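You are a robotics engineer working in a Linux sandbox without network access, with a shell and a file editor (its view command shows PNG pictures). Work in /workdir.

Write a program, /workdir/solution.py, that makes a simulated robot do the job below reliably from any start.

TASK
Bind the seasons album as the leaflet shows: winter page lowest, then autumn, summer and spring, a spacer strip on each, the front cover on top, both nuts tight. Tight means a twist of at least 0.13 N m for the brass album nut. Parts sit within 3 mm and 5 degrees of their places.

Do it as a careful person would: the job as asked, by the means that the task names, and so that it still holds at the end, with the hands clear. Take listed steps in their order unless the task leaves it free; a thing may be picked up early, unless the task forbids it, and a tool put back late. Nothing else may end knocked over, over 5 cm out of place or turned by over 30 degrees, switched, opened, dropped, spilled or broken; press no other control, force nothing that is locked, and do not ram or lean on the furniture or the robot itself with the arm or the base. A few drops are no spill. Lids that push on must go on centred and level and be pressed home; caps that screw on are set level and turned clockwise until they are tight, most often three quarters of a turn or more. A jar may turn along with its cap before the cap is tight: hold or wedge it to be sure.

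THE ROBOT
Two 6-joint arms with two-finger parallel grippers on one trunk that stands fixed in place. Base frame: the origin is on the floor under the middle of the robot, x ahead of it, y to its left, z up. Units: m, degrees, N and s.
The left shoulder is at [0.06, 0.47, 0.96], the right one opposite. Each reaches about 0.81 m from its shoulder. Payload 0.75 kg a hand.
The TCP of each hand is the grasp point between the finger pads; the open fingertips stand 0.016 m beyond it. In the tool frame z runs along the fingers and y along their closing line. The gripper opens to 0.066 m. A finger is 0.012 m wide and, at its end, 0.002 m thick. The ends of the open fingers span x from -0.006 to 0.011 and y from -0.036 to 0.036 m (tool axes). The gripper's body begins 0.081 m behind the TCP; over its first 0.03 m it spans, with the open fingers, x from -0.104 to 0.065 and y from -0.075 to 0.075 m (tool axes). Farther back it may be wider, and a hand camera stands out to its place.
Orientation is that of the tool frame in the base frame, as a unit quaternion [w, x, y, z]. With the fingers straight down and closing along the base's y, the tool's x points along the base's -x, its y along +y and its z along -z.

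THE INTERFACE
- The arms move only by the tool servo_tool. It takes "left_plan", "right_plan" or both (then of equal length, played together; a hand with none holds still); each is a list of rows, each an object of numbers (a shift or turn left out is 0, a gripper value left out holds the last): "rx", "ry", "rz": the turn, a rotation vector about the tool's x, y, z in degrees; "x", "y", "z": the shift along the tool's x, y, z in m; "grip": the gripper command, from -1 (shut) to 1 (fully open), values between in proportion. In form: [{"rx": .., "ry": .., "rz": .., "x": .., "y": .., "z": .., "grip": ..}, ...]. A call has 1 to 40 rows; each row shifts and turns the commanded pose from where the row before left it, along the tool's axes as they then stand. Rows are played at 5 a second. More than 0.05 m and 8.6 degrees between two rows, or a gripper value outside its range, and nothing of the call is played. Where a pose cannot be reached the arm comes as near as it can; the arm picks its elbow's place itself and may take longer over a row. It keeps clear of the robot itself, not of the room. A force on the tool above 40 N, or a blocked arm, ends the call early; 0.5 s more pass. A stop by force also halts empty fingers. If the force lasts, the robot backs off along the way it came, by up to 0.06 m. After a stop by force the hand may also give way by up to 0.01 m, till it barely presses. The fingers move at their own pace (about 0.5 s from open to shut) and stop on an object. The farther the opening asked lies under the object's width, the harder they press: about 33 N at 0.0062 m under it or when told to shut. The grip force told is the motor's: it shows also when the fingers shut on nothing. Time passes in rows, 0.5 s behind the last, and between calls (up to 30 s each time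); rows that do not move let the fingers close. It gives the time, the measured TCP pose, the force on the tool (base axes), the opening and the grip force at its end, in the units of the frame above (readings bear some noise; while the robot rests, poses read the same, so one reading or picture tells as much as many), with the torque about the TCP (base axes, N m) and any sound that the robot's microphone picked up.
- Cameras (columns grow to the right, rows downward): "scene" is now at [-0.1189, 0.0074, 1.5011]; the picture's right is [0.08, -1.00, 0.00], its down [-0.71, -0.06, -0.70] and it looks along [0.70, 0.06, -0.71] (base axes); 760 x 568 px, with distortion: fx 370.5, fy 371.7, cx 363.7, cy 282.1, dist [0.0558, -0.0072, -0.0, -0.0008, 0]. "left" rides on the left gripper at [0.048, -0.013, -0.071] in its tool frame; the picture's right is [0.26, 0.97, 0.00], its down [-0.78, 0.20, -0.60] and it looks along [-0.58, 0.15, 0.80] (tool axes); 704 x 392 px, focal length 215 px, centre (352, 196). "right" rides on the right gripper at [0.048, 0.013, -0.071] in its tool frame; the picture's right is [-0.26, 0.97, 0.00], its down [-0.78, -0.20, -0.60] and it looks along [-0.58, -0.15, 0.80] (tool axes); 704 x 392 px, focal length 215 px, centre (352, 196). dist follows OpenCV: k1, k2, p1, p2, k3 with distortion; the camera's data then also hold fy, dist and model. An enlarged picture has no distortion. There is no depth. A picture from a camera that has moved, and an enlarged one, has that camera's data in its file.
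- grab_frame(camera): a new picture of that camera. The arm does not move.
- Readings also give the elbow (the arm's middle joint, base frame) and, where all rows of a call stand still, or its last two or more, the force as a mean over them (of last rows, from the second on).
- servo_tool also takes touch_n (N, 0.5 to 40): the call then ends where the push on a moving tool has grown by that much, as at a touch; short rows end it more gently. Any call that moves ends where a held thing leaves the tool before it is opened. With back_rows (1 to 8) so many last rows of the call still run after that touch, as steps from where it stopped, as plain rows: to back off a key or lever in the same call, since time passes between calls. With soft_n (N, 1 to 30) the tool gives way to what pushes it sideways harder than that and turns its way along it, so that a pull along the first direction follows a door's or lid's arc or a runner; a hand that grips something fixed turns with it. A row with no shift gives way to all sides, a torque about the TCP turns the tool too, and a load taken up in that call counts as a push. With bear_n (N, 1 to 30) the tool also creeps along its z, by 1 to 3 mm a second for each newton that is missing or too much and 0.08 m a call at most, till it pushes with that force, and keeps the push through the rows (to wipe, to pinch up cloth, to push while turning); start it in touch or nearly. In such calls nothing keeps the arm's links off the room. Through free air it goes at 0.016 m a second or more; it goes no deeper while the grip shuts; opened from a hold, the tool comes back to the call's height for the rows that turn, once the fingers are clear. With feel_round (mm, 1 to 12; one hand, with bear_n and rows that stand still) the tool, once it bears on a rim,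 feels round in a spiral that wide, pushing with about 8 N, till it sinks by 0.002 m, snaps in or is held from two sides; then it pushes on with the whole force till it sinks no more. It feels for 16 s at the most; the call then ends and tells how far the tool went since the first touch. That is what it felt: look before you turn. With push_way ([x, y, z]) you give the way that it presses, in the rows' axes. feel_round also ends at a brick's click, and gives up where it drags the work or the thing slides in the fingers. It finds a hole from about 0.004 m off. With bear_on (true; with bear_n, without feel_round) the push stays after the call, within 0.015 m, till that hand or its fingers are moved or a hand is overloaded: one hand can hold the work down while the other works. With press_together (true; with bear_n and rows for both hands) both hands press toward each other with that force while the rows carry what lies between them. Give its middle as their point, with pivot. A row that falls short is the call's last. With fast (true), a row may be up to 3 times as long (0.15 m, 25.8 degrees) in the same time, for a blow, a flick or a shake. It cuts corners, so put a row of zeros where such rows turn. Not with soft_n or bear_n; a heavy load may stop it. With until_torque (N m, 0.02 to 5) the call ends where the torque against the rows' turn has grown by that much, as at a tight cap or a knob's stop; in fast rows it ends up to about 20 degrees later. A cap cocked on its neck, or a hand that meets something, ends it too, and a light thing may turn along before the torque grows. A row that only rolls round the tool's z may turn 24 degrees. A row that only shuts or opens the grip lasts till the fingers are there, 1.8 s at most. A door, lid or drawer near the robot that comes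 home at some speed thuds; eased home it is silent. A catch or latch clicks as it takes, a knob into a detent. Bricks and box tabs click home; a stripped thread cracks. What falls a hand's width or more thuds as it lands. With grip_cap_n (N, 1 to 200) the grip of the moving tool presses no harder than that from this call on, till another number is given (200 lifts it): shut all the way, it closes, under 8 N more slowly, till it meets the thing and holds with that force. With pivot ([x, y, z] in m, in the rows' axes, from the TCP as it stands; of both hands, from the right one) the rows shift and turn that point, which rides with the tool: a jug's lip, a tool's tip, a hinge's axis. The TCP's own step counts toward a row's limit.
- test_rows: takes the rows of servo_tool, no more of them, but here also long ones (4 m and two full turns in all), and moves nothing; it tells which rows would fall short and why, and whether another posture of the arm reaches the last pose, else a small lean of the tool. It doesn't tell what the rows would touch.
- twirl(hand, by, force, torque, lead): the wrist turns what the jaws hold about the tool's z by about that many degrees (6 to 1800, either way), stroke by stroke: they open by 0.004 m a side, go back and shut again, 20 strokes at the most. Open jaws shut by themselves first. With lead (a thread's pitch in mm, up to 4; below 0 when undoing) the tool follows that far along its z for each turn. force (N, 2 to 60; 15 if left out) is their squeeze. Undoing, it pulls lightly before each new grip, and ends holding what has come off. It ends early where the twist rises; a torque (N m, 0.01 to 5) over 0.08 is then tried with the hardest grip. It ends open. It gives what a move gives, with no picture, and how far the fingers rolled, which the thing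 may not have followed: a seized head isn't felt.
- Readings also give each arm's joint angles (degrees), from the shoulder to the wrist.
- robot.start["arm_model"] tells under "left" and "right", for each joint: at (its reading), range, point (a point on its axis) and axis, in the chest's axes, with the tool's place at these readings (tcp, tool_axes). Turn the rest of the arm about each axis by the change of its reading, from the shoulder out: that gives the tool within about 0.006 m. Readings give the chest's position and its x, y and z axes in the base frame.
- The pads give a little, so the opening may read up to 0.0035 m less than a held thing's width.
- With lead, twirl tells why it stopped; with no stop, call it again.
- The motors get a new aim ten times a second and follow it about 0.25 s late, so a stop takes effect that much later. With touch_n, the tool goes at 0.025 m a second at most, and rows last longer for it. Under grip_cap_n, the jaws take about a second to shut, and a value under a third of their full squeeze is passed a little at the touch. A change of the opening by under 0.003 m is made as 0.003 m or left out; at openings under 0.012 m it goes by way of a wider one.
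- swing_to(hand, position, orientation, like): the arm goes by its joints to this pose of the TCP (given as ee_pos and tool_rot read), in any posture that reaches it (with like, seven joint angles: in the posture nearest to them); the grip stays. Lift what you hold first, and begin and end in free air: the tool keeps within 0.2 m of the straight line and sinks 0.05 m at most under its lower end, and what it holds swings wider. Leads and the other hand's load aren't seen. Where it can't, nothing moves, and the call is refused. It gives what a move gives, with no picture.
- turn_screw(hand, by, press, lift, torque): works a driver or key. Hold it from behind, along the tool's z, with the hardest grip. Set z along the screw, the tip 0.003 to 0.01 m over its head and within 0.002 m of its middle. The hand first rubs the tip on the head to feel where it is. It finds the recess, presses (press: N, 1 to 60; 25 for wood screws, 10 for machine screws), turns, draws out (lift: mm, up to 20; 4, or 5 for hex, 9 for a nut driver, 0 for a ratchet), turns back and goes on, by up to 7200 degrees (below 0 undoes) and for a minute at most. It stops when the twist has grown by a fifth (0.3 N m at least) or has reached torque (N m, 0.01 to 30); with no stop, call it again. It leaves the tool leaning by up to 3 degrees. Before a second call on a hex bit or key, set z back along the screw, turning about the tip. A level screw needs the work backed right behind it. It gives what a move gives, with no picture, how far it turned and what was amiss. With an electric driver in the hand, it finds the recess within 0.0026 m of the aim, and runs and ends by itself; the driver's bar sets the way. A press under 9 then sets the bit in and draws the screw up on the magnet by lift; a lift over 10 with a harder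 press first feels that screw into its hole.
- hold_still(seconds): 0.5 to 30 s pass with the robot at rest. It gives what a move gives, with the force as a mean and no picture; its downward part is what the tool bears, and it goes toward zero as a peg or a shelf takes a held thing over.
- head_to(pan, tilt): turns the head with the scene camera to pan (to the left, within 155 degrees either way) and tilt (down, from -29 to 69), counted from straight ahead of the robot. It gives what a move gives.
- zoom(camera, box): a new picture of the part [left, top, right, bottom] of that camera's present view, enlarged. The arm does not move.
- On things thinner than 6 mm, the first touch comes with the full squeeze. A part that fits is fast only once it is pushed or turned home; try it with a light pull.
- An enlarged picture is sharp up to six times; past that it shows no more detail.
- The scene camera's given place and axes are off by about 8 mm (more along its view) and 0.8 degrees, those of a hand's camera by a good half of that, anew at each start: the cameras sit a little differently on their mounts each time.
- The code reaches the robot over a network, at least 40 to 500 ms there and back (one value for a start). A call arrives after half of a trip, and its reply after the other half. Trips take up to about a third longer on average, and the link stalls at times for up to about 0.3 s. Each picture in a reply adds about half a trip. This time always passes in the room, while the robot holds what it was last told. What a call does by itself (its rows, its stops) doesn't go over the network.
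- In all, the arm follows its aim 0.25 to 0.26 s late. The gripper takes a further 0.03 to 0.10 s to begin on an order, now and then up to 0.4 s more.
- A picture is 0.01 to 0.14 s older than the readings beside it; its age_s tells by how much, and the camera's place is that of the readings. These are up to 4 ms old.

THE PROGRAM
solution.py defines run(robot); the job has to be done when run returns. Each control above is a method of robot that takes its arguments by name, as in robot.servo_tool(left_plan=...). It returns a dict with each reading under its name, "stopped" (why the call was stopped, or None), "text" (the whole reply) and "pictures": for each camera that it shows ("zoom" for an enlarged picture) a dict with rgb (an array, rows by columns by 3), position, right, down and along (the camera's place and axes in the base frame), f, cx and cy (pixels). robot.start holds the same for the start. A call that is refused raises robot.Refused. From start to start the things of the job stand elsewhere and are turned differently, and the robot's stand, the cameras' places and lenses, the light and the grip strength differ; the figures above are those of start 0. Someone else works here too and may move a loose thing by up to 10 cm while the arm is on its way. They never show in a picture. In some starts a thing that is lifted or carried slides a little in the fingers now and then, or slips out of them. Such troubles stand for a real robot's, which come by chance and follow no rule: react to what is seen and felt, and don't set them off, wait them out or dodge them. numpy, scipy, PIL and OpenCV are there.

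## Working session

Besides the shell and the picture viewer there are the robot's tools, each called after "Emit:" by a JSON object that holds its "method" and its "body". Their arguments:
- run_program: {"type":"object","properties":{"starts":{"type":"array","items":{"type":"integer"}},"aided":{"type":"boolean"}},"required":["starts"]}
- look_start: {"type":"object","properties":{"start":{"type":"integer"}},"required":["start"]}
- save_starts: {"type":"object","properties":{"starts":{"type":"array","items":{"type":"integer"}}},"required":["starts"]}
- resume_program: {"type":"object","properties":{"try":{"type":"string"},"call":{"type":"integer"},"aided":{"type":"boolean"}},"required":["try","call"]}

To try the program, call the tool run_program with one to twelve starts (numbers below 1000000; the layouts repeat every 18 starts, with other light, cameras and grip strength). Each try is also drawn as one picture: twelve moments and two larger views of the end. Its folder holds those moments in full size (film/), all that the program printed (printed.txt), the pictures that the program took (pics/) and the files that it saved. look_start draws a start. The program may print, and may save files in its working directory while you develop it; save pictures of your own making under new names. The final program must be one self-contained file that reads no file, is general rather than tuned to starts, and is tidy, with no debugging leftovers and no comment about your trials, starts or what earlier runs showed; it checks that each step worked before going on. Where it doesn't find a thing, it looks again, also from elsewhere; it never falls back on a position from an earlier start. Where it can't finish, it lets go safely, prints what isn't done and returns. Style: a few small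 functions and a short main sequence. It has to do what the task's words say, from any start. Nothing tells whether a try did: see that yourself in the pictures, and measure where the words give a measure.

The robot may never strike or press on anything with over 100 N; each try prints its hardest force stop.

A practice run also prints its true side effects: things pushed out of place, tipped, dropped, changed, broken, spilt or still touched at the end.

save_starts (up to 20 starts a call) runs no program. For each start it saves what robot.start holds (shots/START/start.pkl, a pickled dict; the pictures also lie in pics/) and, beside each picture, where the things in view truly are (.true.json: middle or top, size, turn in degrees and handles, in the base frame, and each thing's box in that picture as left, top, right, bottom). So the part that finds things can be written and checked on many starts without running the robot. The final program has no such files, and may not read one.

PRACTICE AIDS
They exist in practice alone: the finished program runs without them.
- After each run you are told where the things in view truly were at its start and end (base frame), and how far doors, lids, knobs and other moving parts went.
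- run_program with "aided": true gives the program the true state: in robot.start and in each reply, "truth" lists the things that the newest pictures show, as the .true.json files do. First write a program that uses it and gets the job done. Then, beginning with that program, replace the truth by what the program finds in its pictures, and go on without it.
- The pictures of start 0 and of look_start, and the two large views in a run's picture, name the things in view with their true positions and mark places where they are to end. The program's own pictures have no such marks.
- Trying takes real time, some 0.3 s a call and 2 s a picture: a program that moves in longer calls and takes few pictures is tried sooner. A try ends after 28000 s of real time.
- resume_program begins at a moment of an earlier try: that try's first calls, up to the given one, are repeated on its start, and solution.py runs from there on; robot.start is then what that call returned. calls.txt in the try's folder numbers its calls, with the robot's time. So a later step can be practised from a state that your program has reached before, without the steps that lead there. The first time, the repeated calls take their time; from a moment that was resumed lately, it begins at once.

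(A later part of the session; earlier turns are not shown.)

```bash
cd /workdir && ls && cat mk.sh && wc -l kin.py dev.py vis.py arm.py cal.py plan.py job.py && cat job.py
```

```text
__pycache__
a1.py
a2.py
a3.py
a4.py
a5.py
a6.py
a7.py
an1.py
an2.py
an3.py
an4.py
arm.py
body.py
c1.npy
c1.py
c2.py
c3.py
c4.py
c5.py
c6.py
cal.py
cal1.pkl
cal3.pkl
cal8.pkl
dbg.py
dev.py
dev0.py
drop.py
e2.py
e3.py
e4.py
e5.py
ed.py
exp.py
exp2.py
exp3.py
job.py
kin.py
l1.py
lg.py
mk.sh
mont.py
n1.py
n2.py
n3.py
o0.txt
o1.txt
old
p1.py
p2.py
p3.py
p4.py
p5.py
p6.py
p7.py
path.py
pics
plan.py
pr.sh
probe.py
probe2.py
q1.py
q2.py
q3.py
q4.py
r1.py
r2.py
rect.py
runs
s1.py
s2.py
s3.py
s4.py
s5.py
s6.py
say.txt
see.py
shots
solution.py
start0
t1.py
t2.py
t3.py
t4.py
t5.py
t6.py
t7.py
t8.py
t9.py
v
vis.py
#!/bin/bash
cat "$@" | grep -v '^from \(kin\|vis\|see\|arm\|plan\|cal\|dev0\) import' > solution.py; python3 -m py_compile solution.py && wc -l solution.py
  135 kin.py
   40 dev.py
  255 vis.py
  182 arm.py
  272 cal.py
  128 plan.py
  325 job.py
 1337 total
from plan import *
# ---------------------------------------------------------------- the steps

ORDER = ['winter', 'strip', 'autumn', 'strip', 'summer', 'strip', 'spring', 'strip', 'cover', 'nut', 'nut']
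TOPS = np.cumsum([THICK[kind] for kind in ORDER[:-1]])
SEATS = ([shift(-.056 * (kind == 'strip'), 0, z) for kind, z in zip(ORDER[:-2], TOPS)]      # in the album's frame
         + [shift(*hole[:2], TOPS[-1]) for hole in HOLES['cover']])
THREAD_TURNS, PITCH = 6, .001       # a nut slides on till it has so many turns to go
NUT_GRIP = 26       # N; the fingers slip round a tight nut before its thread comes to harm
SNUG, FIRM = .1, .2     # N m; the twist that tells of a nut's seat, and the one that it is then driven to


def sighted(arm, kind, T):
    """The fit of a part that the hand's camera finds close to a pose."""
    view, knob = arm.look(), shift(*KNOB[kind])

    def fit_from(start, nudge):
        return Fit(view, OUTLINE[kind], start @ knob @ twist(nudge) @ inv(knob), 10, (.003, .003, .002, .04, .04, .05))
    fit = fit_from(T, np.zeros(6))
    for again in range(2):
        if fit.match < .5:
            others = [fit_from(fit.T if again else T, n * nudge)
                      for nudge in np.diag([.006] * 3 + [.12] * 3) for n in (-2, -1, 1, 2)]
            fit = max([fit] + [other for other in others if other.match > fit.match + .08], key=lambda fit: fit.match)
    log('sight', kind, view.picture, view.T, arm.tip, arm.gap, T, fit.T, fit.match)
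    say(arm, 'sight', kind, f'{fit.match:.2f} {fit.seen:.2f}', untwist(inv(T) @ fit.T) * MD)
    if fit.match < .35:
        raise Trouble(f'the {kind} is not where it should be')
    return fit


def shut_on(arm, kind, **options):
    arm.open(0, **options)
    say(arm, 'gap', arm.gap, arm.reply[arm.hand + '_gripper_force'])
    if abs(arm.gap - WIDTH[kind]) > .008:
        raise Trouble(f'the fingers missed the {kind}')


def grasp(bench, arm, kind, seen, grip, gap):
    """Looks at a part from close by and shuts the fingers on it; gives its pose."""
    arm.open(gap)
    arm.travel(seen.T @ shift(z=.05) @ grip, bench.terrain())
    fits = [seen, sighted(arm, kind, seen.T)]
    T = fuse(fits)
    if abs((T - seen.T)[2, 3]) < .003 and (kind == 'nut' or min(T[2, 2], seen.T[2, 2]) > .9995):
        T = fuse(fits, seen.T[2, 3])
    say(arm, 'located', untwist(inv(seen.T) @ T) * MD, T[2, 3] * 1e3)
    arm.slide(T @ shift(z=.014) @ grip)
    arm.settle(T @ shift(z=.014) @ grip, .002, tries=2)
    arm.slide(T @ grip)
    arm.settle(T @ grip, .0013, .6)
    shut_on(arm, kind)
    return T


class Load:
    """A part in the fingers."""

    def __init__(self, bench, arm, kind, T, terrain):
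        self.bench, self.arm, self.kind, self.terrain = bench, arm, kind, terrain
        self.held = inv(arm.tip) @ T

    @property
    def T(self):
        return self.arm.tip @ self.held

    def hand(self, place, height=0):
        """The pose of the fingertips that holds the part at a height over a place."""
        return shift(z=height) @ place @ inv(self.held)

    def strain(self, place):
        return strain(self.arm.hand, self.hand(place, .004), self.terrain, finger_points(self.arm.gap), .597)

    def measure(self):
        """Sees how the part sits in the fingers by now."""
        fit = sighted(self.arm, self.kind, self.T)
        ray = unit((fit.T - fit.view.T)[:3, 3]) * (self.kind == 'nut')      # a nut is too small to tell its distance
        self.held = inv(self.arm.tip) @ shift(*ray * (ray @ (self.T - fit.T)[:3, 3])) @ fit.T
        return fit.view

    def sight_goal(self, view, goal):
        """A nut's goal, moved most of the way to where the cover in the hand's view puts it."""
        view.hide(apply(self.T, solid('nut') * [1.1, 1.1, 1]))
        cover = dict(self.bench.stack)['cover']
        fit = Fit(view, OUTLINE['cover'], cover, 10, (.003, .003, .003, .02, .02, .02))
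        move = (fit.T @ inv(cover) @ goal - goal)[:3, 3]
        say(self.arm, 'goal', f'{fit.match:.2f}', move * 1e3)
        return shift(*.75 * move) @ goal if fit.match > .33 and norm(move) < .007 else goal

    def carry(self, place, height):
        self.arm.travel(self.hand(place, height), self.terrain, apply(self.held, solid(self.kind)), .012)

    def put_down(self, place):
        self.carry(place, .014)
        with suppress(Trouble):
            self.measure()
        self.arm.slide(self.hand(place, -.0015), .04)
        say(self.arm, 'put', untwist(inv(place) @ self.T) * MD)

    def lower(self, place, height, shake):
        """Shakes the part down toward a height over its place; gives the height at which its higher hole ends."""
        self.arm.wiggle(self.hand(place, height), shake)
        self.measure()
        say(self.arm, 'stage', f'{height * 1e3:.0f}', hole_offsets(self.kind, self.T, place).ravel() * 1e3)
        return hole_offsets(self.kind, self.T, place)[:, 2].max()

    def spiral(self, place, count):
        """Places ever farther round one. They lie toward the shoulder, because pressing drives the hand outward."""
        inward = unit((shoulder(self.arm.hand) - place[:3, 3]) * [1, 1, 0])
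        return [shift(*.0006 * inward + .001 * np.sqrt(k) * rot_z(2.4 * (k - 1)) @ inward) @ place for k in range(count)]

    def find_posts(self, goal):
        """Tries places round the goal till the posts' ends enter the holes; gives the place where the part then is."""
        top = entry(self.bench, self.kind, goal)
        self.carry(goal, top + .014)
        view = self.measure()
        if self.kind == 'nut':
            goal = self.sight_goal(view, goal)
        for place in self.spiral(goal, 11):
            if not np.isfinite(self.strain(shift(z=top) @ place)):
                break
            self.arm.slide(self.hand(place, top + .006))
            self.arm.settle(self.hand(place, top + .005), .001, tries=3)
            if self.lower(place, top - .006, 1) < top - .002:
                return shift(*hole_offsets(self.kind, self.T, goal).mean(0)[:2] / 2) @ goal
        self.arm.slide(shift(z=.008) @ self.arm.tip)
        raise Trouble(f'the {self.kind} did not go over the posts')

    def thread(self, goal):
        """Lowers the part along the posts in short stages, levelling it anew after each and easing it where it catches."""
        places = self.spiral(goal if on_posts(self.bench, self.kind, self.T, goal) else self.find_posts(goal), 7)
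        height, catches = hole_offsets(self.kind, self.T, goal)[:, 2].max(), 0
        enough = min(.003, entry(self.bench, self.kind, goal) - TIP_LENGTH - .001)
        for _ in range(0 if self.kind == 'nut' else 25):
            if height < enough or catches == len(places):
                break
            if catches:
                self.arm.settle(self.hand(places[catches], height + .002), .0008, tries=2)
            start, target = height, max(height - (.008 if self.kind in FLATS or catches else .012), -.003)
            height = self.lower(places[catches], target, .8 if catches else .55)
            catches = catches + 1 if start - height < (start - target) / 4 else 0


def withdraw(bench, arm):
    """Lets go, and takes the hand out of the scene camera's way."""
    for _ in range(3):
        with suppress(Trouble):
            arm.open(min(OPEN, max(arm.gap, .018) + .012))
            arm.slide(shift(z=.025) @ arm.tip)
            arm.travel(arm.rest, bench.terrain(), margin=.03)
            return arm.swing(arm.rest)


def easiest(bench, kind, goal):
    """The easiest first leg of a loose part toward its goal, if any; one that lies on or by the stack goes first."""
    choices = []
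    for fit in bench.all(kind):
        x, y, z = (inv(bench.album) @ fit.T)[:3, 3]
        in_the_way = (abs(x) < .115 and y > -.095) or z > THICK[kind] - THICK['back'] + .002
        for cramped in (False, True):
            cost, *leg = plan(bench, kind, fit, goal, cramped)
            if np.isfinite(cost):
                cost += 50 * max(0, .7 - fit.match) + 15 * bench.doubt(fit) + 5 * cramped - 25 * in_the_way
                choices.append((cost, fit, *leg))
                break
    return min(choices, key=lambda choice: choice[0])[1:] if choices else None


def push(bench, kind):
    """Pushes a part that no hand can grip where it lies toward the open."""
    if not bench.all(kind):
        raise Trouble(f'no {kind} is to be seen')
    seen = min(bench.all(kind), key=bench.doubt)
    bench.missed.append(seen.T[:3, 3])
    arm, start, way = plan_push(bench, kind, seen)
    say(arm, 'plan push', kind, seen.T[:3, 3] * 1e3, way * 1e3, f'lean {np.degrees(np.arccos(-start[2, 2])):.0f}')
    try:
        arm.open(0)
        arm.travel(shift(z=.03) @ start, bench.terrain())
        arm.settle(shift(z=.015) @ start, .002, tries=2)
        for step in shift(), shift(*way), shift(*.9 * way) @ shift(z=.025):
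            arm.slide(step @ start, .03)
            say(arm, 'push', (arm.tip - start)[:3, 3] * 1e3)
    finally:
        withdraw(bench, arm)


def transfer(bench, kind, seen, arm, grip, gap, place, last):
    """Moves a loose part one leg toward its goal; if that fails, it is put down again."""
    say(arm, 'plan', kind, f'{gap:.3f} {seen.match:.2f}', last, seen.T[:3, 3] * 1e3, f'tilt {np.degrees(np.arccos(min(1, seen.T[2, 2]))):.0f} yaw {heading(seen.T) * 57.3:.0f} {heading(place) * 57.3:.0f} lean {np.degrees(np.arctan2(-grip[2, 0], -grip[2, 2])):.0f} az {np.degrees(np.arctan2(-grip[0, 1], grip[1, 1])):.0f}')
    load = None
    try:
        load = Load(bench, arm, kind, grasp(bench, arm, kind, seen, grip, gap), bench.terrain(seen))
        (load.thread if last else load.put_down)(place)
    except Trouble:
        bench.missed.append(seen.T[:3, 3])
        if load and not on_posts(bench, kind, load.T, place):
            with suppress(Trouble):
                shut_on(arm, kind)
                load.put_down(min(spots(bench, kind, load.terrain) or [seen.T], key=load.strain))
        raise
    finally:
        withdraw(bench, arm)


def seated(bench, kind, seat):
    """Whether a part has come to lie at its seat since the last step."""
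    bench.look_at_album()
    goal = bench.album @ seat
    fit = Fit(bench.now, OUTLINE[kind], goal, 10, (.003, .003, .0002, .003, .003, .03))
    say(bench.arms[0], 'seated', kind, f'{fit.match:.2f}', recoloured(kind, bench.now, goal, bench.before, goal), untwist(inv(goal) @ fit.T) * MD)
    return (fit.match > .3 and norm(hole_offsets(kind, fit.T, goal), axis=1).max() < .003
            and recoloured(kind, bench.now, goal, bench.before, goal))


def put_on(bench, wanted, seat):
    """Brings the first of the wanted parts to its seat, trying anew as things go wrong."""
    kind, bench.missed = wanted[0], []
    for _ in range(12):
        bench.survey(wanted)
        try:
            if leg := easiest(bench, kind, bench.album @ seat):
                transfer(bench, kind, *leg)
            else:
                push(bench, kind)
        except Trouble as trouble:
            print(f'Once more, as {trouble}.')
            say(bench.arms[0], 'TROUBLE', trouble)
        if seated(bench, kind, seat):
            return
    raise Trouble(f'the {kind} could not be put on')


class Spanner:
    """A hand that turns a nut stroke by stroke, and counts the turns."""

    def __init__(self, bench, seat):
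        self.bench, self.seat, self.turns = bench, seat, 0
        self.arm, self.poses = None, []

    def approach(self):
        self.arm, self.poses = plan_stroke(self.bench, self.bench.album @ self.seat, self.bench.terrain())
        say(self.arm, 'plan stroke', 5 * len(self.poses) - 5, f'lean {np.degrees(np.arccos(-self.poses[0][2, 2])):.0f}')
        self.arm.open(GAP['nut'])
        self.line_up()

    def line_up(self):
        """Sets the open fingers round the nut, from above and with the command fixed anew."""
        self.arm.travel(shift(z=.03) @ self.poses[0], self.bench.terrain())
        self.arm.swing(shift(z=.035) @ self.poses[0])
        self.arm.settle(shift(z=.02) @ self.poses[0], .0015, tries=3)
        self.arm.slide(self.poses[0])

    def stroke(self, degrees, limit):
        """Turns the nut by so much at most and goes back open; tells whether the twist reached the limit."""
        drift = (self.arm.tip - self.poses[0])[:3, 3]
        if norm(drift[:2]) > .0045 or drift[2] > .003:
            say(self.arm, 'line up')
            self.line_up()
        arm, start = self.arm, self.arm.tip
        shut_on(arm, 'nut', grip_cap_n=NUT_GRIP)
        try:
            arm.play(arm.leg(self.poses[:int(degrees / 5) + 1]), learn=0, until_torque=limit)
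        except Trouble as trouble:
            if 'torque' not in str(trouble):
                raise
        reached, turned = bool(arm.reply['stopped']), -np.degrees(heading(arm.tip @ inv(start)))
        self.turns += turned / 360
        n = min(len(self.poses), max(2, round(turned / 5) + 1))
        say(arm, 'stroke', f'{degrees:.0f} {limit} turned {turned:.0f} {self.turns:.2f}', (arm.tip - self.poses[n - 1])[:3, 3] * 1e3, truth(arm)[-1:], 'stopped' if reached else '')
        arm.open(GAP['nut'] - .006)
        arm.play(arm.leg(self.poses[:n][::-1]))
        say(arm, 'back', (arm.tip - self.poses[0])[:3, 3] * 1e3)
        return reached

    def drive(self):
        """Runs the nut down and drives it home, in short strokes at the last lest the fingers roll off it."""
        for _ in range(100):
            if self.stroke(max(30, 360 * (THREAD_TURNS - .2 - self.turns)), SNUG):
                self.stroke(30, FIRM)
                self.stroke(30, FIRM)
                if self.turns > THREAD_TURNS + .25:
                    return True
            if self.turns > THREAD_TURNS + 1.5:
                break
        return False


def tighten(bench, seat):
    spanner = Spanner(bench, seat)
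    for _ in range(4):
        tight = False
        try:
            spanner.approach()
            tight = spanner.drive()
        except Trouble as trouble:
            print(f'Once more, as {trouble}.')
            say(bench.arms[0], 'TROUBLE', trouble)
        if spanner.arm:
            withdraw(bench, spanner.arm)
        if seated(bench, 'nut', seat) and tight:
            return
        spanner.turns = min(spanner.turns, THREAD_TURNS + .5)
    raise Trouble('the nut could not be made tight')


def run(robot):
    robot = Counted(robot)
    bench = Bench(robot)
    try:
        calibrate(bench, ORDER)
        log('state', state(bench))
        for k, (kind, seat) in enumerate(zip(ORDER, SEATS)):
            save(bench, k)
            put_on(bench, ORDER[k:], shift(z=THREAD_TURNS * PITCH * (kind == 'nut')) @ seat)
            if kind == 'nut':
                tighten(bench, seat)
            bench.bound.append((kind, seat))
            bench.before = bench.now
        save(bench, 11)
        print('The album is bound.')
    except Trouble as trouble:
        print(f"Not finished, as {trouble}. Still to do: {', '.join(ORDER[len(bench.bound):])}.")
    finally:
        dump()
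```

```bash
cd /workdir && cat plan.py && cat cal.py
```

```text
from cal import *
# ---------------------------------------------------------------- planning

GAP = dict(strip=.042, nut=.042, cover=.062, **{kind: .058 for kind in PAGES})     # the opening before a grasp
WIDTH = dict(strip=.018, nut=.022, cover=.036, **{kind: .033 for kind in PAGES})
TURNS = dict(strip=2, nut=24)       # how many ways round a part fits
LEANS = np.radians([-28, -14, 0, 10, 20, 28, 35, 41, 46, 50])


def grip_at(kind, azimuth, lean):
    """The pose of the fingertips in a part's frame that holds it as low as they can go."""
    floor = .001 - (0 if kind in FLATS else THICK[kind])
    tilt = .0055 * np.sin(lean) * np.array([np.cos(azimuth), np.sin(azimuth), np.sign(lean)])
    return pose(pointing(azimuth, lean), np.r_[KNOB[kind], floor] + tilt)


def grips(kind, cramped):
    """The ways to hold a part; where it is cramped, a strip may be taken off its middle, too."""
    azimuths = dict(strip=(90, 270), cover=(41, 90, 139, 221, 270, 319)).get(kind, range(0, 360, 15))
    places = block((0, 0), (-.036, .036), (0, .003), .018) if cramped and kind == 'strip' else [np.zeros(3)]
    return [shift(*place) @ grip_at(kind, azimuth, lean) for place in places for azimuth in np.radians(azimuths) for lean in LEANS]


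def strain(hand, T, terrain, fingertips, longest=.588):
    """How awkward a pose of the fingertips is; infinite if it's out of reach or touches something."""
    reach = norm(apply(T, np.array([-TIP[0, 3], 0, -.216])) - shoulder(hand))
    if not .25 < reach < longest:
        return np.inf
    q = np.degrees(inverse(hand, T @ inv(TIP)))
    if q[1] > 68.5 or abs(q[3]) > 115 or not 18 < q[4] < 118 or abs(q[5]) > 160:
        return np.inf
    room = terrain.clearance(apply(T, BODY))
    if room < .004 or terrain.clearance(apply(T, fingertips)) < -.003:
        return np.inf
    lean = np.arccos(np.clip(-T[2, 2], -1, 1))
    margins = np.array([(.58 - reach) / .015, (68 - q[1]) / 1.5, (q[4] - 25) / 8, (room - .01) / .008])
    return (lean / .7) ** 2 + (q[5] / 150) ** 2 + np.exp(-margins).sum()


def alike(kind, T):
    """All poses in which a part looks as in this one."""
    count = TURNS.get(kind, 1)
    return [T @ pose(rot_z(2 * np.pi * k / count)) for k in range(count)]


def spots(bench, kind, terrain):
    """Poses on the bare middle of the board where a part can be put down to take it anew."""
    found = []
    for x in (0, -.03, .03, -.06, .06):
        for y in (-.115, -.14):
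            for turn in np.radians(np.arange(0, 360, 30)):
                T = bench.album @ pose(rot_z(turn), [x, y, THICK[kind] - THICK['back']])
                if terrain.clearance(apply(T, solid(kind) * [1.1, 1.1, 1])) > -.002:
                    found.append(T)
    return found


def entry(bench, kind, goal):
    """How high over its goal a part meets the posts' ends."""
    return bench.album[2, 3] + POST + THICK[kind] - goal[2, 3]


def on_posts(bench, kind, T, goal):
    offsets = hole_offsets(kind, T, goal)
    return norm(offsets[:, :2], axis=1).max() < .006 and offsets[:, 2].max() < entry(bench, kind, goal) - .002


def plan(bench, kind, seen, goal, cramped):
    """The first leg of the easiest way to bring a part to its goal: its cost, arm, grip, opening, end, and if it is the last."""
    hands = [(arm, grip) for arm in bench.arms for grip in grips(kind, cramped)]
    gap = WIDTH[kind] + .009 if cramped else GAP[kind]
    start, terrain, fingertips = seen.T, bench.terrain(seen), finger_points(gap)

    def costs(T):
        return np.array([strain(arm.hand, T @ grip, terrain, fingertips) for arm, grip in hands])

    # A page pivots about the fingers' closing line, the more easily the farther that line passes from its holes.
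    pivoting = np.array([3 * grip[1, 1] ** 2 if kind in FLATS else 500 * max(0, abs(grip[1, 3]) - .006) for _, grip in hands])
    threaded = [T for T in alike(kind, goal) if on_posts(bench, kind, start, T)]
    first = costs(start) + 2 * bench.doubt(seen) * np.random.default_rng(len(bench.missed)).random(len(hands))
    places = threaded or alike(kind, goal)
    table, onward = np.array([2 * costs(T) + pivoting for T in places]), np.zeros(len(places))
    relays = spots(bench, kind, terrain) if (first + table).min() > 9 and not threaded else []
    if relays:
        more = np.array([costs(T) for T in relays])
        table, onward = np.vstack([table, more]), np.r_[onward, np.full(len(relays), np.inf)]
        for _ in range(3):
            onward[len(places):] = 4 + (more + (table + onward[:, None]).min(0)).min(1)
    total = first + table + onward[:, None]
    k, g = np.unravel_index(total.argmin(), total.shape)
    return total[k, g], *hands[g], gap, (places + relays)[k], k < len(places)


def plan_push(bench, kind, seen):
    """The arm, the pose of its shut fingertips behind a part, and the shift that takes the part to the most open place."""
    terrain, points, choices = bench.terrain(seen), apply(seen.T, solid(kind)), []
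    for k in range(4):
        T = levelled(seen.T) @ pose(rot_z(k * np.pi / 2))
        behind, way = apply(T, np.array([0, -solid(kind).max(0)[1 - k % 2] - .015, .003 - THICK[kind]])), .045 * T[:3, 1]
        x, y, _ = apply(inv(bench.album), T[:3, 3] + way)
        if abs(x) < .37 and -.14 < y < .01 and all(terrain.clearance(points + way * s) > -.002 for s in (.3, .6, 1)):
            crowding = terrain.height[tuple(terrain.cells(T[:3, 3] + way + block(*[(-.04, .04)] * 2, (0, 0))).T)].mean()
            for arm, azimuth, lean in product(bench.arms, heading(T) + np.array([0, np.pi]), LEANS):
                start = pose(pointing(azimuth, lean), behind + [0, 0, .0055 * abs(np.sin(lean))])
                cost = sum(strain(arm.hand, shift(*way * s) @ start, terrain, finger_points(0)) for s in (0, .6, 1.25))
                choices.append((cost + 1000 * crowding, arm, start, 1.25 * way))
    cost, *best = min(choices, key=lambda choice: choice[0], default=[np.inf])
    if not np.isfinite(cost) or seen.match < .5:
        raise Trouble(f'no hand can bring the {kind} to the posts')
    return best


def plan_stroke(bench, seat, terrain):
    """The arm, and the poses 5 degrees apart, for the longest easy clockwise stroke round a nut."""
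    choices = []
    for arm in bench.arms:
        for lean in abs(LEANS):
            poses = [shift(*seat[:3, 3]) @ shift(z=.0035) @ grip_at('nut', azimuth, lean)
                     for azimuth in np.radians(np.arange(180, -180, -5))]
            costs = np.array([strain(arm.hand, T, terrain, finger_points(GAP['nut'])) for T in poses])
            choices += [(costs[k:k + n].mean() + .3 * costs[k:k + n].max() + 50 / n, arm, poses[k:k + n])
                        for n in range(7, 36, 2) for k in range(len(poses) - n)]
    cost, arm, poses = min(choices, key=lambda choice: choice[0])
    if not np.isfinite(cost):
        raise Trouble('no hand can turn the nut')
    return arm, poses


from dev0 import *
from arm import *
# ---------------------------------------------------------------- the bench

RESTS = [(-.335, -.112), (-.335, 0), (-.17, -.112), (-.17, 0), (.17, -.112)]    # the board's pairs of bars, from the album
HOLES = dict(strip=np.array([[0, .03, 0], [0, -.03, 0]]), nut=np.zeros((1, 3)),
             **{kind: np.array([[-.056, .03, 0], [-.056, -.03, 0]]) for kind in FLATS})
KNOB = dict(strip=(0, 0), nut=(0, 0), cover=(.01, -.002), **{kind: (.031, .002) for kind in PAGES})
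POST, TIP_LENGTH = .062, .012       # the posts' height over the back cover, and that of their thinner, threaded ends


def solid(kind, step=.01):
    """Points that fill a part."""
    x, y = abs(OUTLINE[kind][:, :2]).max(0)
    return block((-x, x), (-y, y), (-THICK[kind], 0), step)


def hole_offsets(kind, T, goal):
    return apply(T, HOLES[kind]) - apply(goal, HOLES[kind])


class Terrain:
    """A map of how high things stand, each widened by a margin."""
    CELL = .004

    def __init__(self, album, parts, margin=.004):
        self.margin = margin
        x, y = np.mgrid[0:1:self.CELL, -1:1:self.CELL]
        behind = apply(inv(album), np.dstack([x, y, 0 * x]))[..., 1] - .065
        leaflet = (album[2, 3] + np.clip(behind / .55, .06, .28)) * (behind > 0)
        self.height = np.maximum(np.maximum(leaflet, .86 * (x < .2)), album[2, 3] - THICK['back']).astype('f4')
        self.add(album, (0, 0), (.068, .048), 0)
        for guide in product((-.063, .063), (-.044, .044)):
            self.add(album, guide, (.015, .014), .004)
        for hole in HOLES['cover']:
            self.add(album, hole[:2], (.003, .003), POST)
        for x, y in RESTS:
            for side in (-.05, .05):
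                self.add(album, (x + side, y), (.005, .043), REST - THICK['back'])
        for kind, T in parts:
            self.add(T, (0, 0), solid(kind).max(0)[:2], 0)
            if kind in FLATS:
                self.add(T, KNOB[kind], (.019, .019), .01)

    def cells(self, points):
        return np.clip(np.round((points[:, :2] + [0, 1]) / self.CELL).astype(int), 0, np.array(self.height.shape) - 1)

    def add(self, T, middle, half, top):
        half = np.maximum(np.add(half, self.margin), 0)
        points = apply(T, block(*zip(middle - half, middle + half), (top, top), .002))
        np.maximum.at(self.height, tuple(self.cells(points).T), points[:, 2].astype('f4'))

    def clearance(self, points):
        return (points[:, 2] - self.height[tuple(self.cells(points).T)]).min()


def lying(T, height):
    """How far a part is from lying level with its top at a height."""
    return lenient(np.array([(T[2, 3] - height) / .0002, T[0, 2] / .002, T[1, 2] / .002]))


def fuse(fits, height=None):
    """The pose of a part that agrees best with these fits, and with its likely height."""
    def misses(d):
        T = fits[-1].T @ twist(d)
        return np.concatenate([fit.miss(fit.view.T, T) for fit in fits] + ([lying(T, height)] if height else []))
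    return fits[-1].T @ twist(least_squares(misses, np.zeros(6), x_scale=.001).x)


def recoloured(kind, view, T, earlier, was):
    """Whether a part's face at a pose shows other colours than it did in an earlier view at the pose it had then."""
    face = (solid(kind) * [.7, .7, 0])[None]
    return np.nanmedian(norm(view.at(view.project(apply(T, face))) - earlier.at(earlier.project(apply(was, face))), axis=2)) > 7


class Bench:
    """The robot, and what it knows of the album and the loose parts."""

    def __init__(self, robot):
        self.head, self.arms = Head(robot), [Arm(robot, hand) for hand in SIDE]
        self.album, self.loose, self.bound = None, [], []   # the back cover's pose, (kind, fit), (kind, seat)
        self.now, self.before = None, None      # the newest view of the album, and the one after the last step
        self.missed = []        # the places from which this step has failed to bring its part

    @property
    def stack(self):
        return [(kind, self.album @ seat) for kind, seat in self.bound]

    def terrain(self, without=None):
        return Terrain(self.album, self.stack + [(kind, fit.T) for kind, fit in self.loose if fit is not without])

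    def all(self, kind):
        return [fit for k, fit in self.loose if k == kind]

    def doubt(self, fit):
        return sum(fit.covers(point) for point in self.missed)

    def find_album(self):
        for turn in (None, (0, 47), (15, 47), (-15, 47), (0, 35)):
            if turn:
                self.head.turn(*turn)
            near = np.array([.48, .05, .753])
            for fit in detect(self.head.look(near, .3), 'back', pose(p=near), (.3, .3)):
                self.now = self.before = self.head.look(fit.T[:3, 3] + [.01, 0, .02], .11)
                fit = Fit(self.now, OUTLINE['back'], fit.T, 14)
                if fit.match > .4:
                    self.album = levelled(fit.T)
                    return fit
        raise Trouble('the back cover is not to be seen')

    def look_at_album(self):
        """Takes a new view of the album, and follows it if it has been pushed."""
        self.now = self.head.look(apply(self.album, np.array([0, 0, .03])), .1)
        kind, seat = [part for part in [('back', pose())] + self.bound if part[0] in FLATS + ('back',)][-1]
        was = self.album @ seat
        fit = max((Fit(self.now, OUTLINE[kind], shift(*nudge) @ was, 10, (.003, .003, .0002, .003, .003, .03))
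                   for nudge in block((-.008, .008), (-.008, .008), (0, 0))), key=lambda fit: fit.match)
        say(self.arms[0], 'follow', kind, f'{fit.match:.2f}', hole_offsets('cover', fit.T, was)[:, :2].ravel() * 1e3, recoloured(kind, self.now, fit.T, self.before, was))
        if (norm(hole_offsets('cover', fit.T, was), axis=1).max() > .003 and fit.match > .45
                and not recoloured(kind, self.now, fit.T, self.before, was)):
            self.album = levelled(fit.T) @ inv(seat)

    def off_posts(self, kind, T):
        """How far a part's holes are from the stretch of the posts that is still bare."""
        holes = apply(inv(self.album) @ T, HOLES[kind] - [0, 0, THICK[kind]])
        lowest = max([0] + [seat[2, 3] for k, seat in self.bound if k != 'nut'])
        holes[:, 2] -= np.clip(holes[:, 2], lowest, POST)
        return norm(holes[:, None] - HOLES['cover'], axis=2).min(1).max()

    def rest(self, kind, fit, support):
        """Moves a fit along the camera's line of sight till the part hangs on the posts, or else rests on something."""
        ray, points = unit((fit.T - fit.view.T)[:3, 3]), solid(kind, .003)
        poses = [shift(*ray * s) @ fit.T for s in np.arange(.06, -.12, -.001)]
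        fit.T = min(poses, key=lambda T: self.off_posts(kind, T))
        if self.off_posts(kind, fit.T) > .003:
            T = next((T for T in poses if support.clearance(apply(T, points)) > 0), poses[-1])
            fit.T = shift(*ray * min(-support.clearance(apply(T, points)) / ray[2], .001)) @ T

    def choose(self, found, wanted):
        """Keeps the best of these finds (score, kind, fit) as the loose parts."""
        self.loose = []
        spines = [apply(fit.T, HOLES[kind].mean(0)) for _, kind, fit in found if kind in FLATS]    # these look like strips
        for _, kind, fit in sorted(found, key=lambda f: (f[1] == wanted[0], .15 * self.doubt(f[2]) - f[0])):
            others = [(k, f.T) for k, f in self.loose if k in FLATS and kind == wanted[0]]
            self.rest(kind, fit, Terrain(self.album, self.stack + others, -.005))
            x, y = (inv(self.album) @ fit.T)[:2, 3]
            twin = any(map(fit.covers, [f.T[:3, 3] for f in self.all(kind)] + spines * (kind == 'strip')))
            of_album = abs(x) < .085 and y > -.065 and not recoloured(kind, self.now, fit.T, self.before, fit.T)
            if not twin and not of_album and y < .075 and len(self.all(kind)) < wanted.count(kind):
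                self.loose.append((kind, fit))

    def search(self, views, wanted):
        """Picks the loose parts of the kinds in a list out of views (view, side); the first kind may lie askew."""
        found, kind, reach = [], wanted[0], (.25, .16)
        views = [(view, self.album @ shift(side, -.06, .005)) for view, side in views]
        for view, plane in views:
            for k in dict.fromkeys(wanted):
                for fit in detect(view, k, plane, reach, wanted.count(k) + 1):
                    fit.T = fuse([fit], fit.T[2, 3])
                    found.append((fit.match * fit.seen, k, fit))
        self.choose(found, wanted)
        if kind != 'nut' and sum(fit.match > (.65 if self.missed else .55) for fit in self.all(kind)) < wanted.count(kind):
            for view, plane in views:
                guesses = colour_guesses(view, kind, plane, reach, wanted.count(kind) + 2)
                fits = [detect_askew(view, kind, T[:3, 3]) for score, T in guesses if score > .12]
                found += [(fit.match * fit.seen - .05, kind, fit) for fit in fits if fit.match > .4]
            self.choose(found, wanted)

    def survey(self, wanted):
        """Finds the loose parts with the scene camera, and with the hands' if the first kind doesn't show for sure."""
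        views = [(self.head.look(apply(self.album, np.array([side, -.06, 0])), .3), side) for side in (-.23, .23)]
        self.search(views, wanted)
        log('survey', wanted, [(v.picture, v.T, side) for v, side in views], (self.now.picture, self.now.T), self.missed, [(k, f.T, f.match) for k, f in self.loose])
        if all(self.doubt(fit) > 1 for fit in self.all(wanted[0])):
            views += [(view, -.2 * SIDE[arm.hand]) for arm in self.arms for view in tour(arm, self.album)]
            self.search(views, wanted)


# ---------------------------------------------------------------- calibration

def adjust(eyes, parts, sightings):
    """Fits the errors of the cameras and arms, and the parts' poses, to all sightings (eye, part, fit)."""
    cuts = np.cumsum([len(eye.errors) for eye in eyes])
    rises = [THICK[kind] + REST * (kind in FLATS) for kind, _ in parts]

    def unpack(x):
        *errors, moves = np.split(x[1:], cuts)
        return dict(zip(eyes, errors)), [T @ twist(d) for (_, T), d in zip(parts, moves.reshape(-1, 6))]

    def misses(x):
        errors, poses = unpack(x)
        cameras = {view: eye.camera(view.reading, errors[eye]) for eye, view in {(eye, fit.view) for eye, _, fit in sightings}}
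        return np.concatenate([[(x[0] - .75) / .03]] + [errors[eye] / eye.SPREAD for eye in eyes]
                              + [lying(T, x[0] + rise) for T, rise in zip(poses, rises)]
                              + [fit.miss(cameras[fit.view], poses[k]) for _, k, fit in sightings])

    x = np.r_[parts[0][1][2, 3] - rises[0], np.concatenate([eye.errors for eye in eyes]), np.zeros(6 * len(parts))]
    errors, poses = unpack(least_squares(misses, x, x_scale='jac', max_nfev=25, ftol=1e-3).x)
    for eye in eyes:
        eye.errors = errors[eye]
    return [(kind, T) for (kind, _), T in zip(parts, poses)]


def viewpoint(arm, point, turn, lean):
    """A pose within reach from which the hand's camera sees a point."""
    way = point - shoulder(arm.hand)
    for lean in np.radians(np.arange(lean, 56, 2)):
        R = pointing(np.arctan2(way[1], way[0]) + np.radians(turn) * SIDE[arm.hand], lean)
        T = pose(R, point - R @ (.22 * rot_y(-.3)[:, 2] + arm.mount[:3, 3]))
        T[2, 3] = max(T[2, 3], point[2] + .11)
        if norm(apply(T, np.array([0, 0, -.216])) - shoulder(arm.hand)) < .57:
            break
    return T


def tour(arm, album):
    """Views of the arm's side of the board from several postures."""
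    views = []
    arm.open(OPEN)
    for side, turn, lean in (.27, -50, 0), (.27, 5, 15), (.17, 50, 10), (.02, 30, 25), (0, 0, 20), (0, -25, 30), (.12, -30, 15):
        with suppress(Trouble):
            arm.swing(viewpoint(arm, apply(album, np.array([-side * SIDE[arm.hand], -.05 * (side > .1), 0])), turn, lean))
            arm.call(arm.robot.hold_still, seconds=.5)
            views.append(arm.look())
    arm.swing(arm.rest)
    return views


def remount(arm, views):
    """Finds how the camera sits on the hand by the fingers in its views, and gives these views anew."""
    blend = dict(views[0].picture, rgb=np.mean([view.picture['rgb'] for view in views], 0))
    arm.mount = shift(*-find_fingers(View(blend, arm.mount)).T[:3, 3]) @ arm.mount
    views = [View(view.picture, arm.camera(view.reading, arm.errors), view.reading) for view in views]
    for view in views:
        view.hide_fingers(view.T @ inv(arm.mount), OPEN)
    return views


def sight(view, kind, T, reach):
    """The fit of a part in a hand camera's view, if it shows well: searched for, or within a reach in pixels."""
    if norm((T - view.T)[:3, 3]) > .36:
        return []
    if reach:
        fits = [Fit(view, OUTLINE[kind], T, reach, (.003, .003, .003, .02, .02, .02))]
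    else:
        shown = np.isfinite(view.at(silhouette(view, OUTLINE[kind], T)[1][None])).mean()
        fits = detect(view, kind, pose(p=T[:3, 3]), (.05, .05)) if kind in FLATS and shown > .6 else []
    return [fit for fit in fits if fit.seen > .4 and fit.match > .4]


def calibrate(bench, wanted):
    """Maps the board with the scene camera, and fits both arms' errors to that map."""
    for arm in bench.arms:
        arm.swing(arm.rest)
    back = bench.find_album()
    bench.survey(wanted)
    found = [('back', back)] + [(kind, fit) for kind, fit in bench.loose if kind != 'nut']
    scene = [(bench.head, k, fit) for k, (_, fit) in enumerate(found)]
    parts = adjust([bench.head], [(kind, fit.T) for kind, fit in found], scene)
    views = [(arm, view) for arm in bench.arms for view in remount(arm, tour(arm, levelled(parts[0][1])))]
    for reach in (None, 6, 4):
        sightings = [(arm, k, fit) for arm, view in views for k, part in enumerate(parts) for fit in sight(view, *part, reach)]
        parts = adjust([bench.head] + bench.arms, parts, scene + sightings)
        for arm, view in views:
            view.T = arm.camera(view.reading, arm.errors)
    for arm in bench.arms:
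        if len({fit.view for eye, _, fit in sightings if eye is arm}) < 4:
            raise Trouble(f'the {arm.hand} camera saw too little to calibrate its arm')
    bench.album = levelled(parts[0][1])
    bench.before.T = bench.head.camera(bench.before.reading, bench.head.errors)
```

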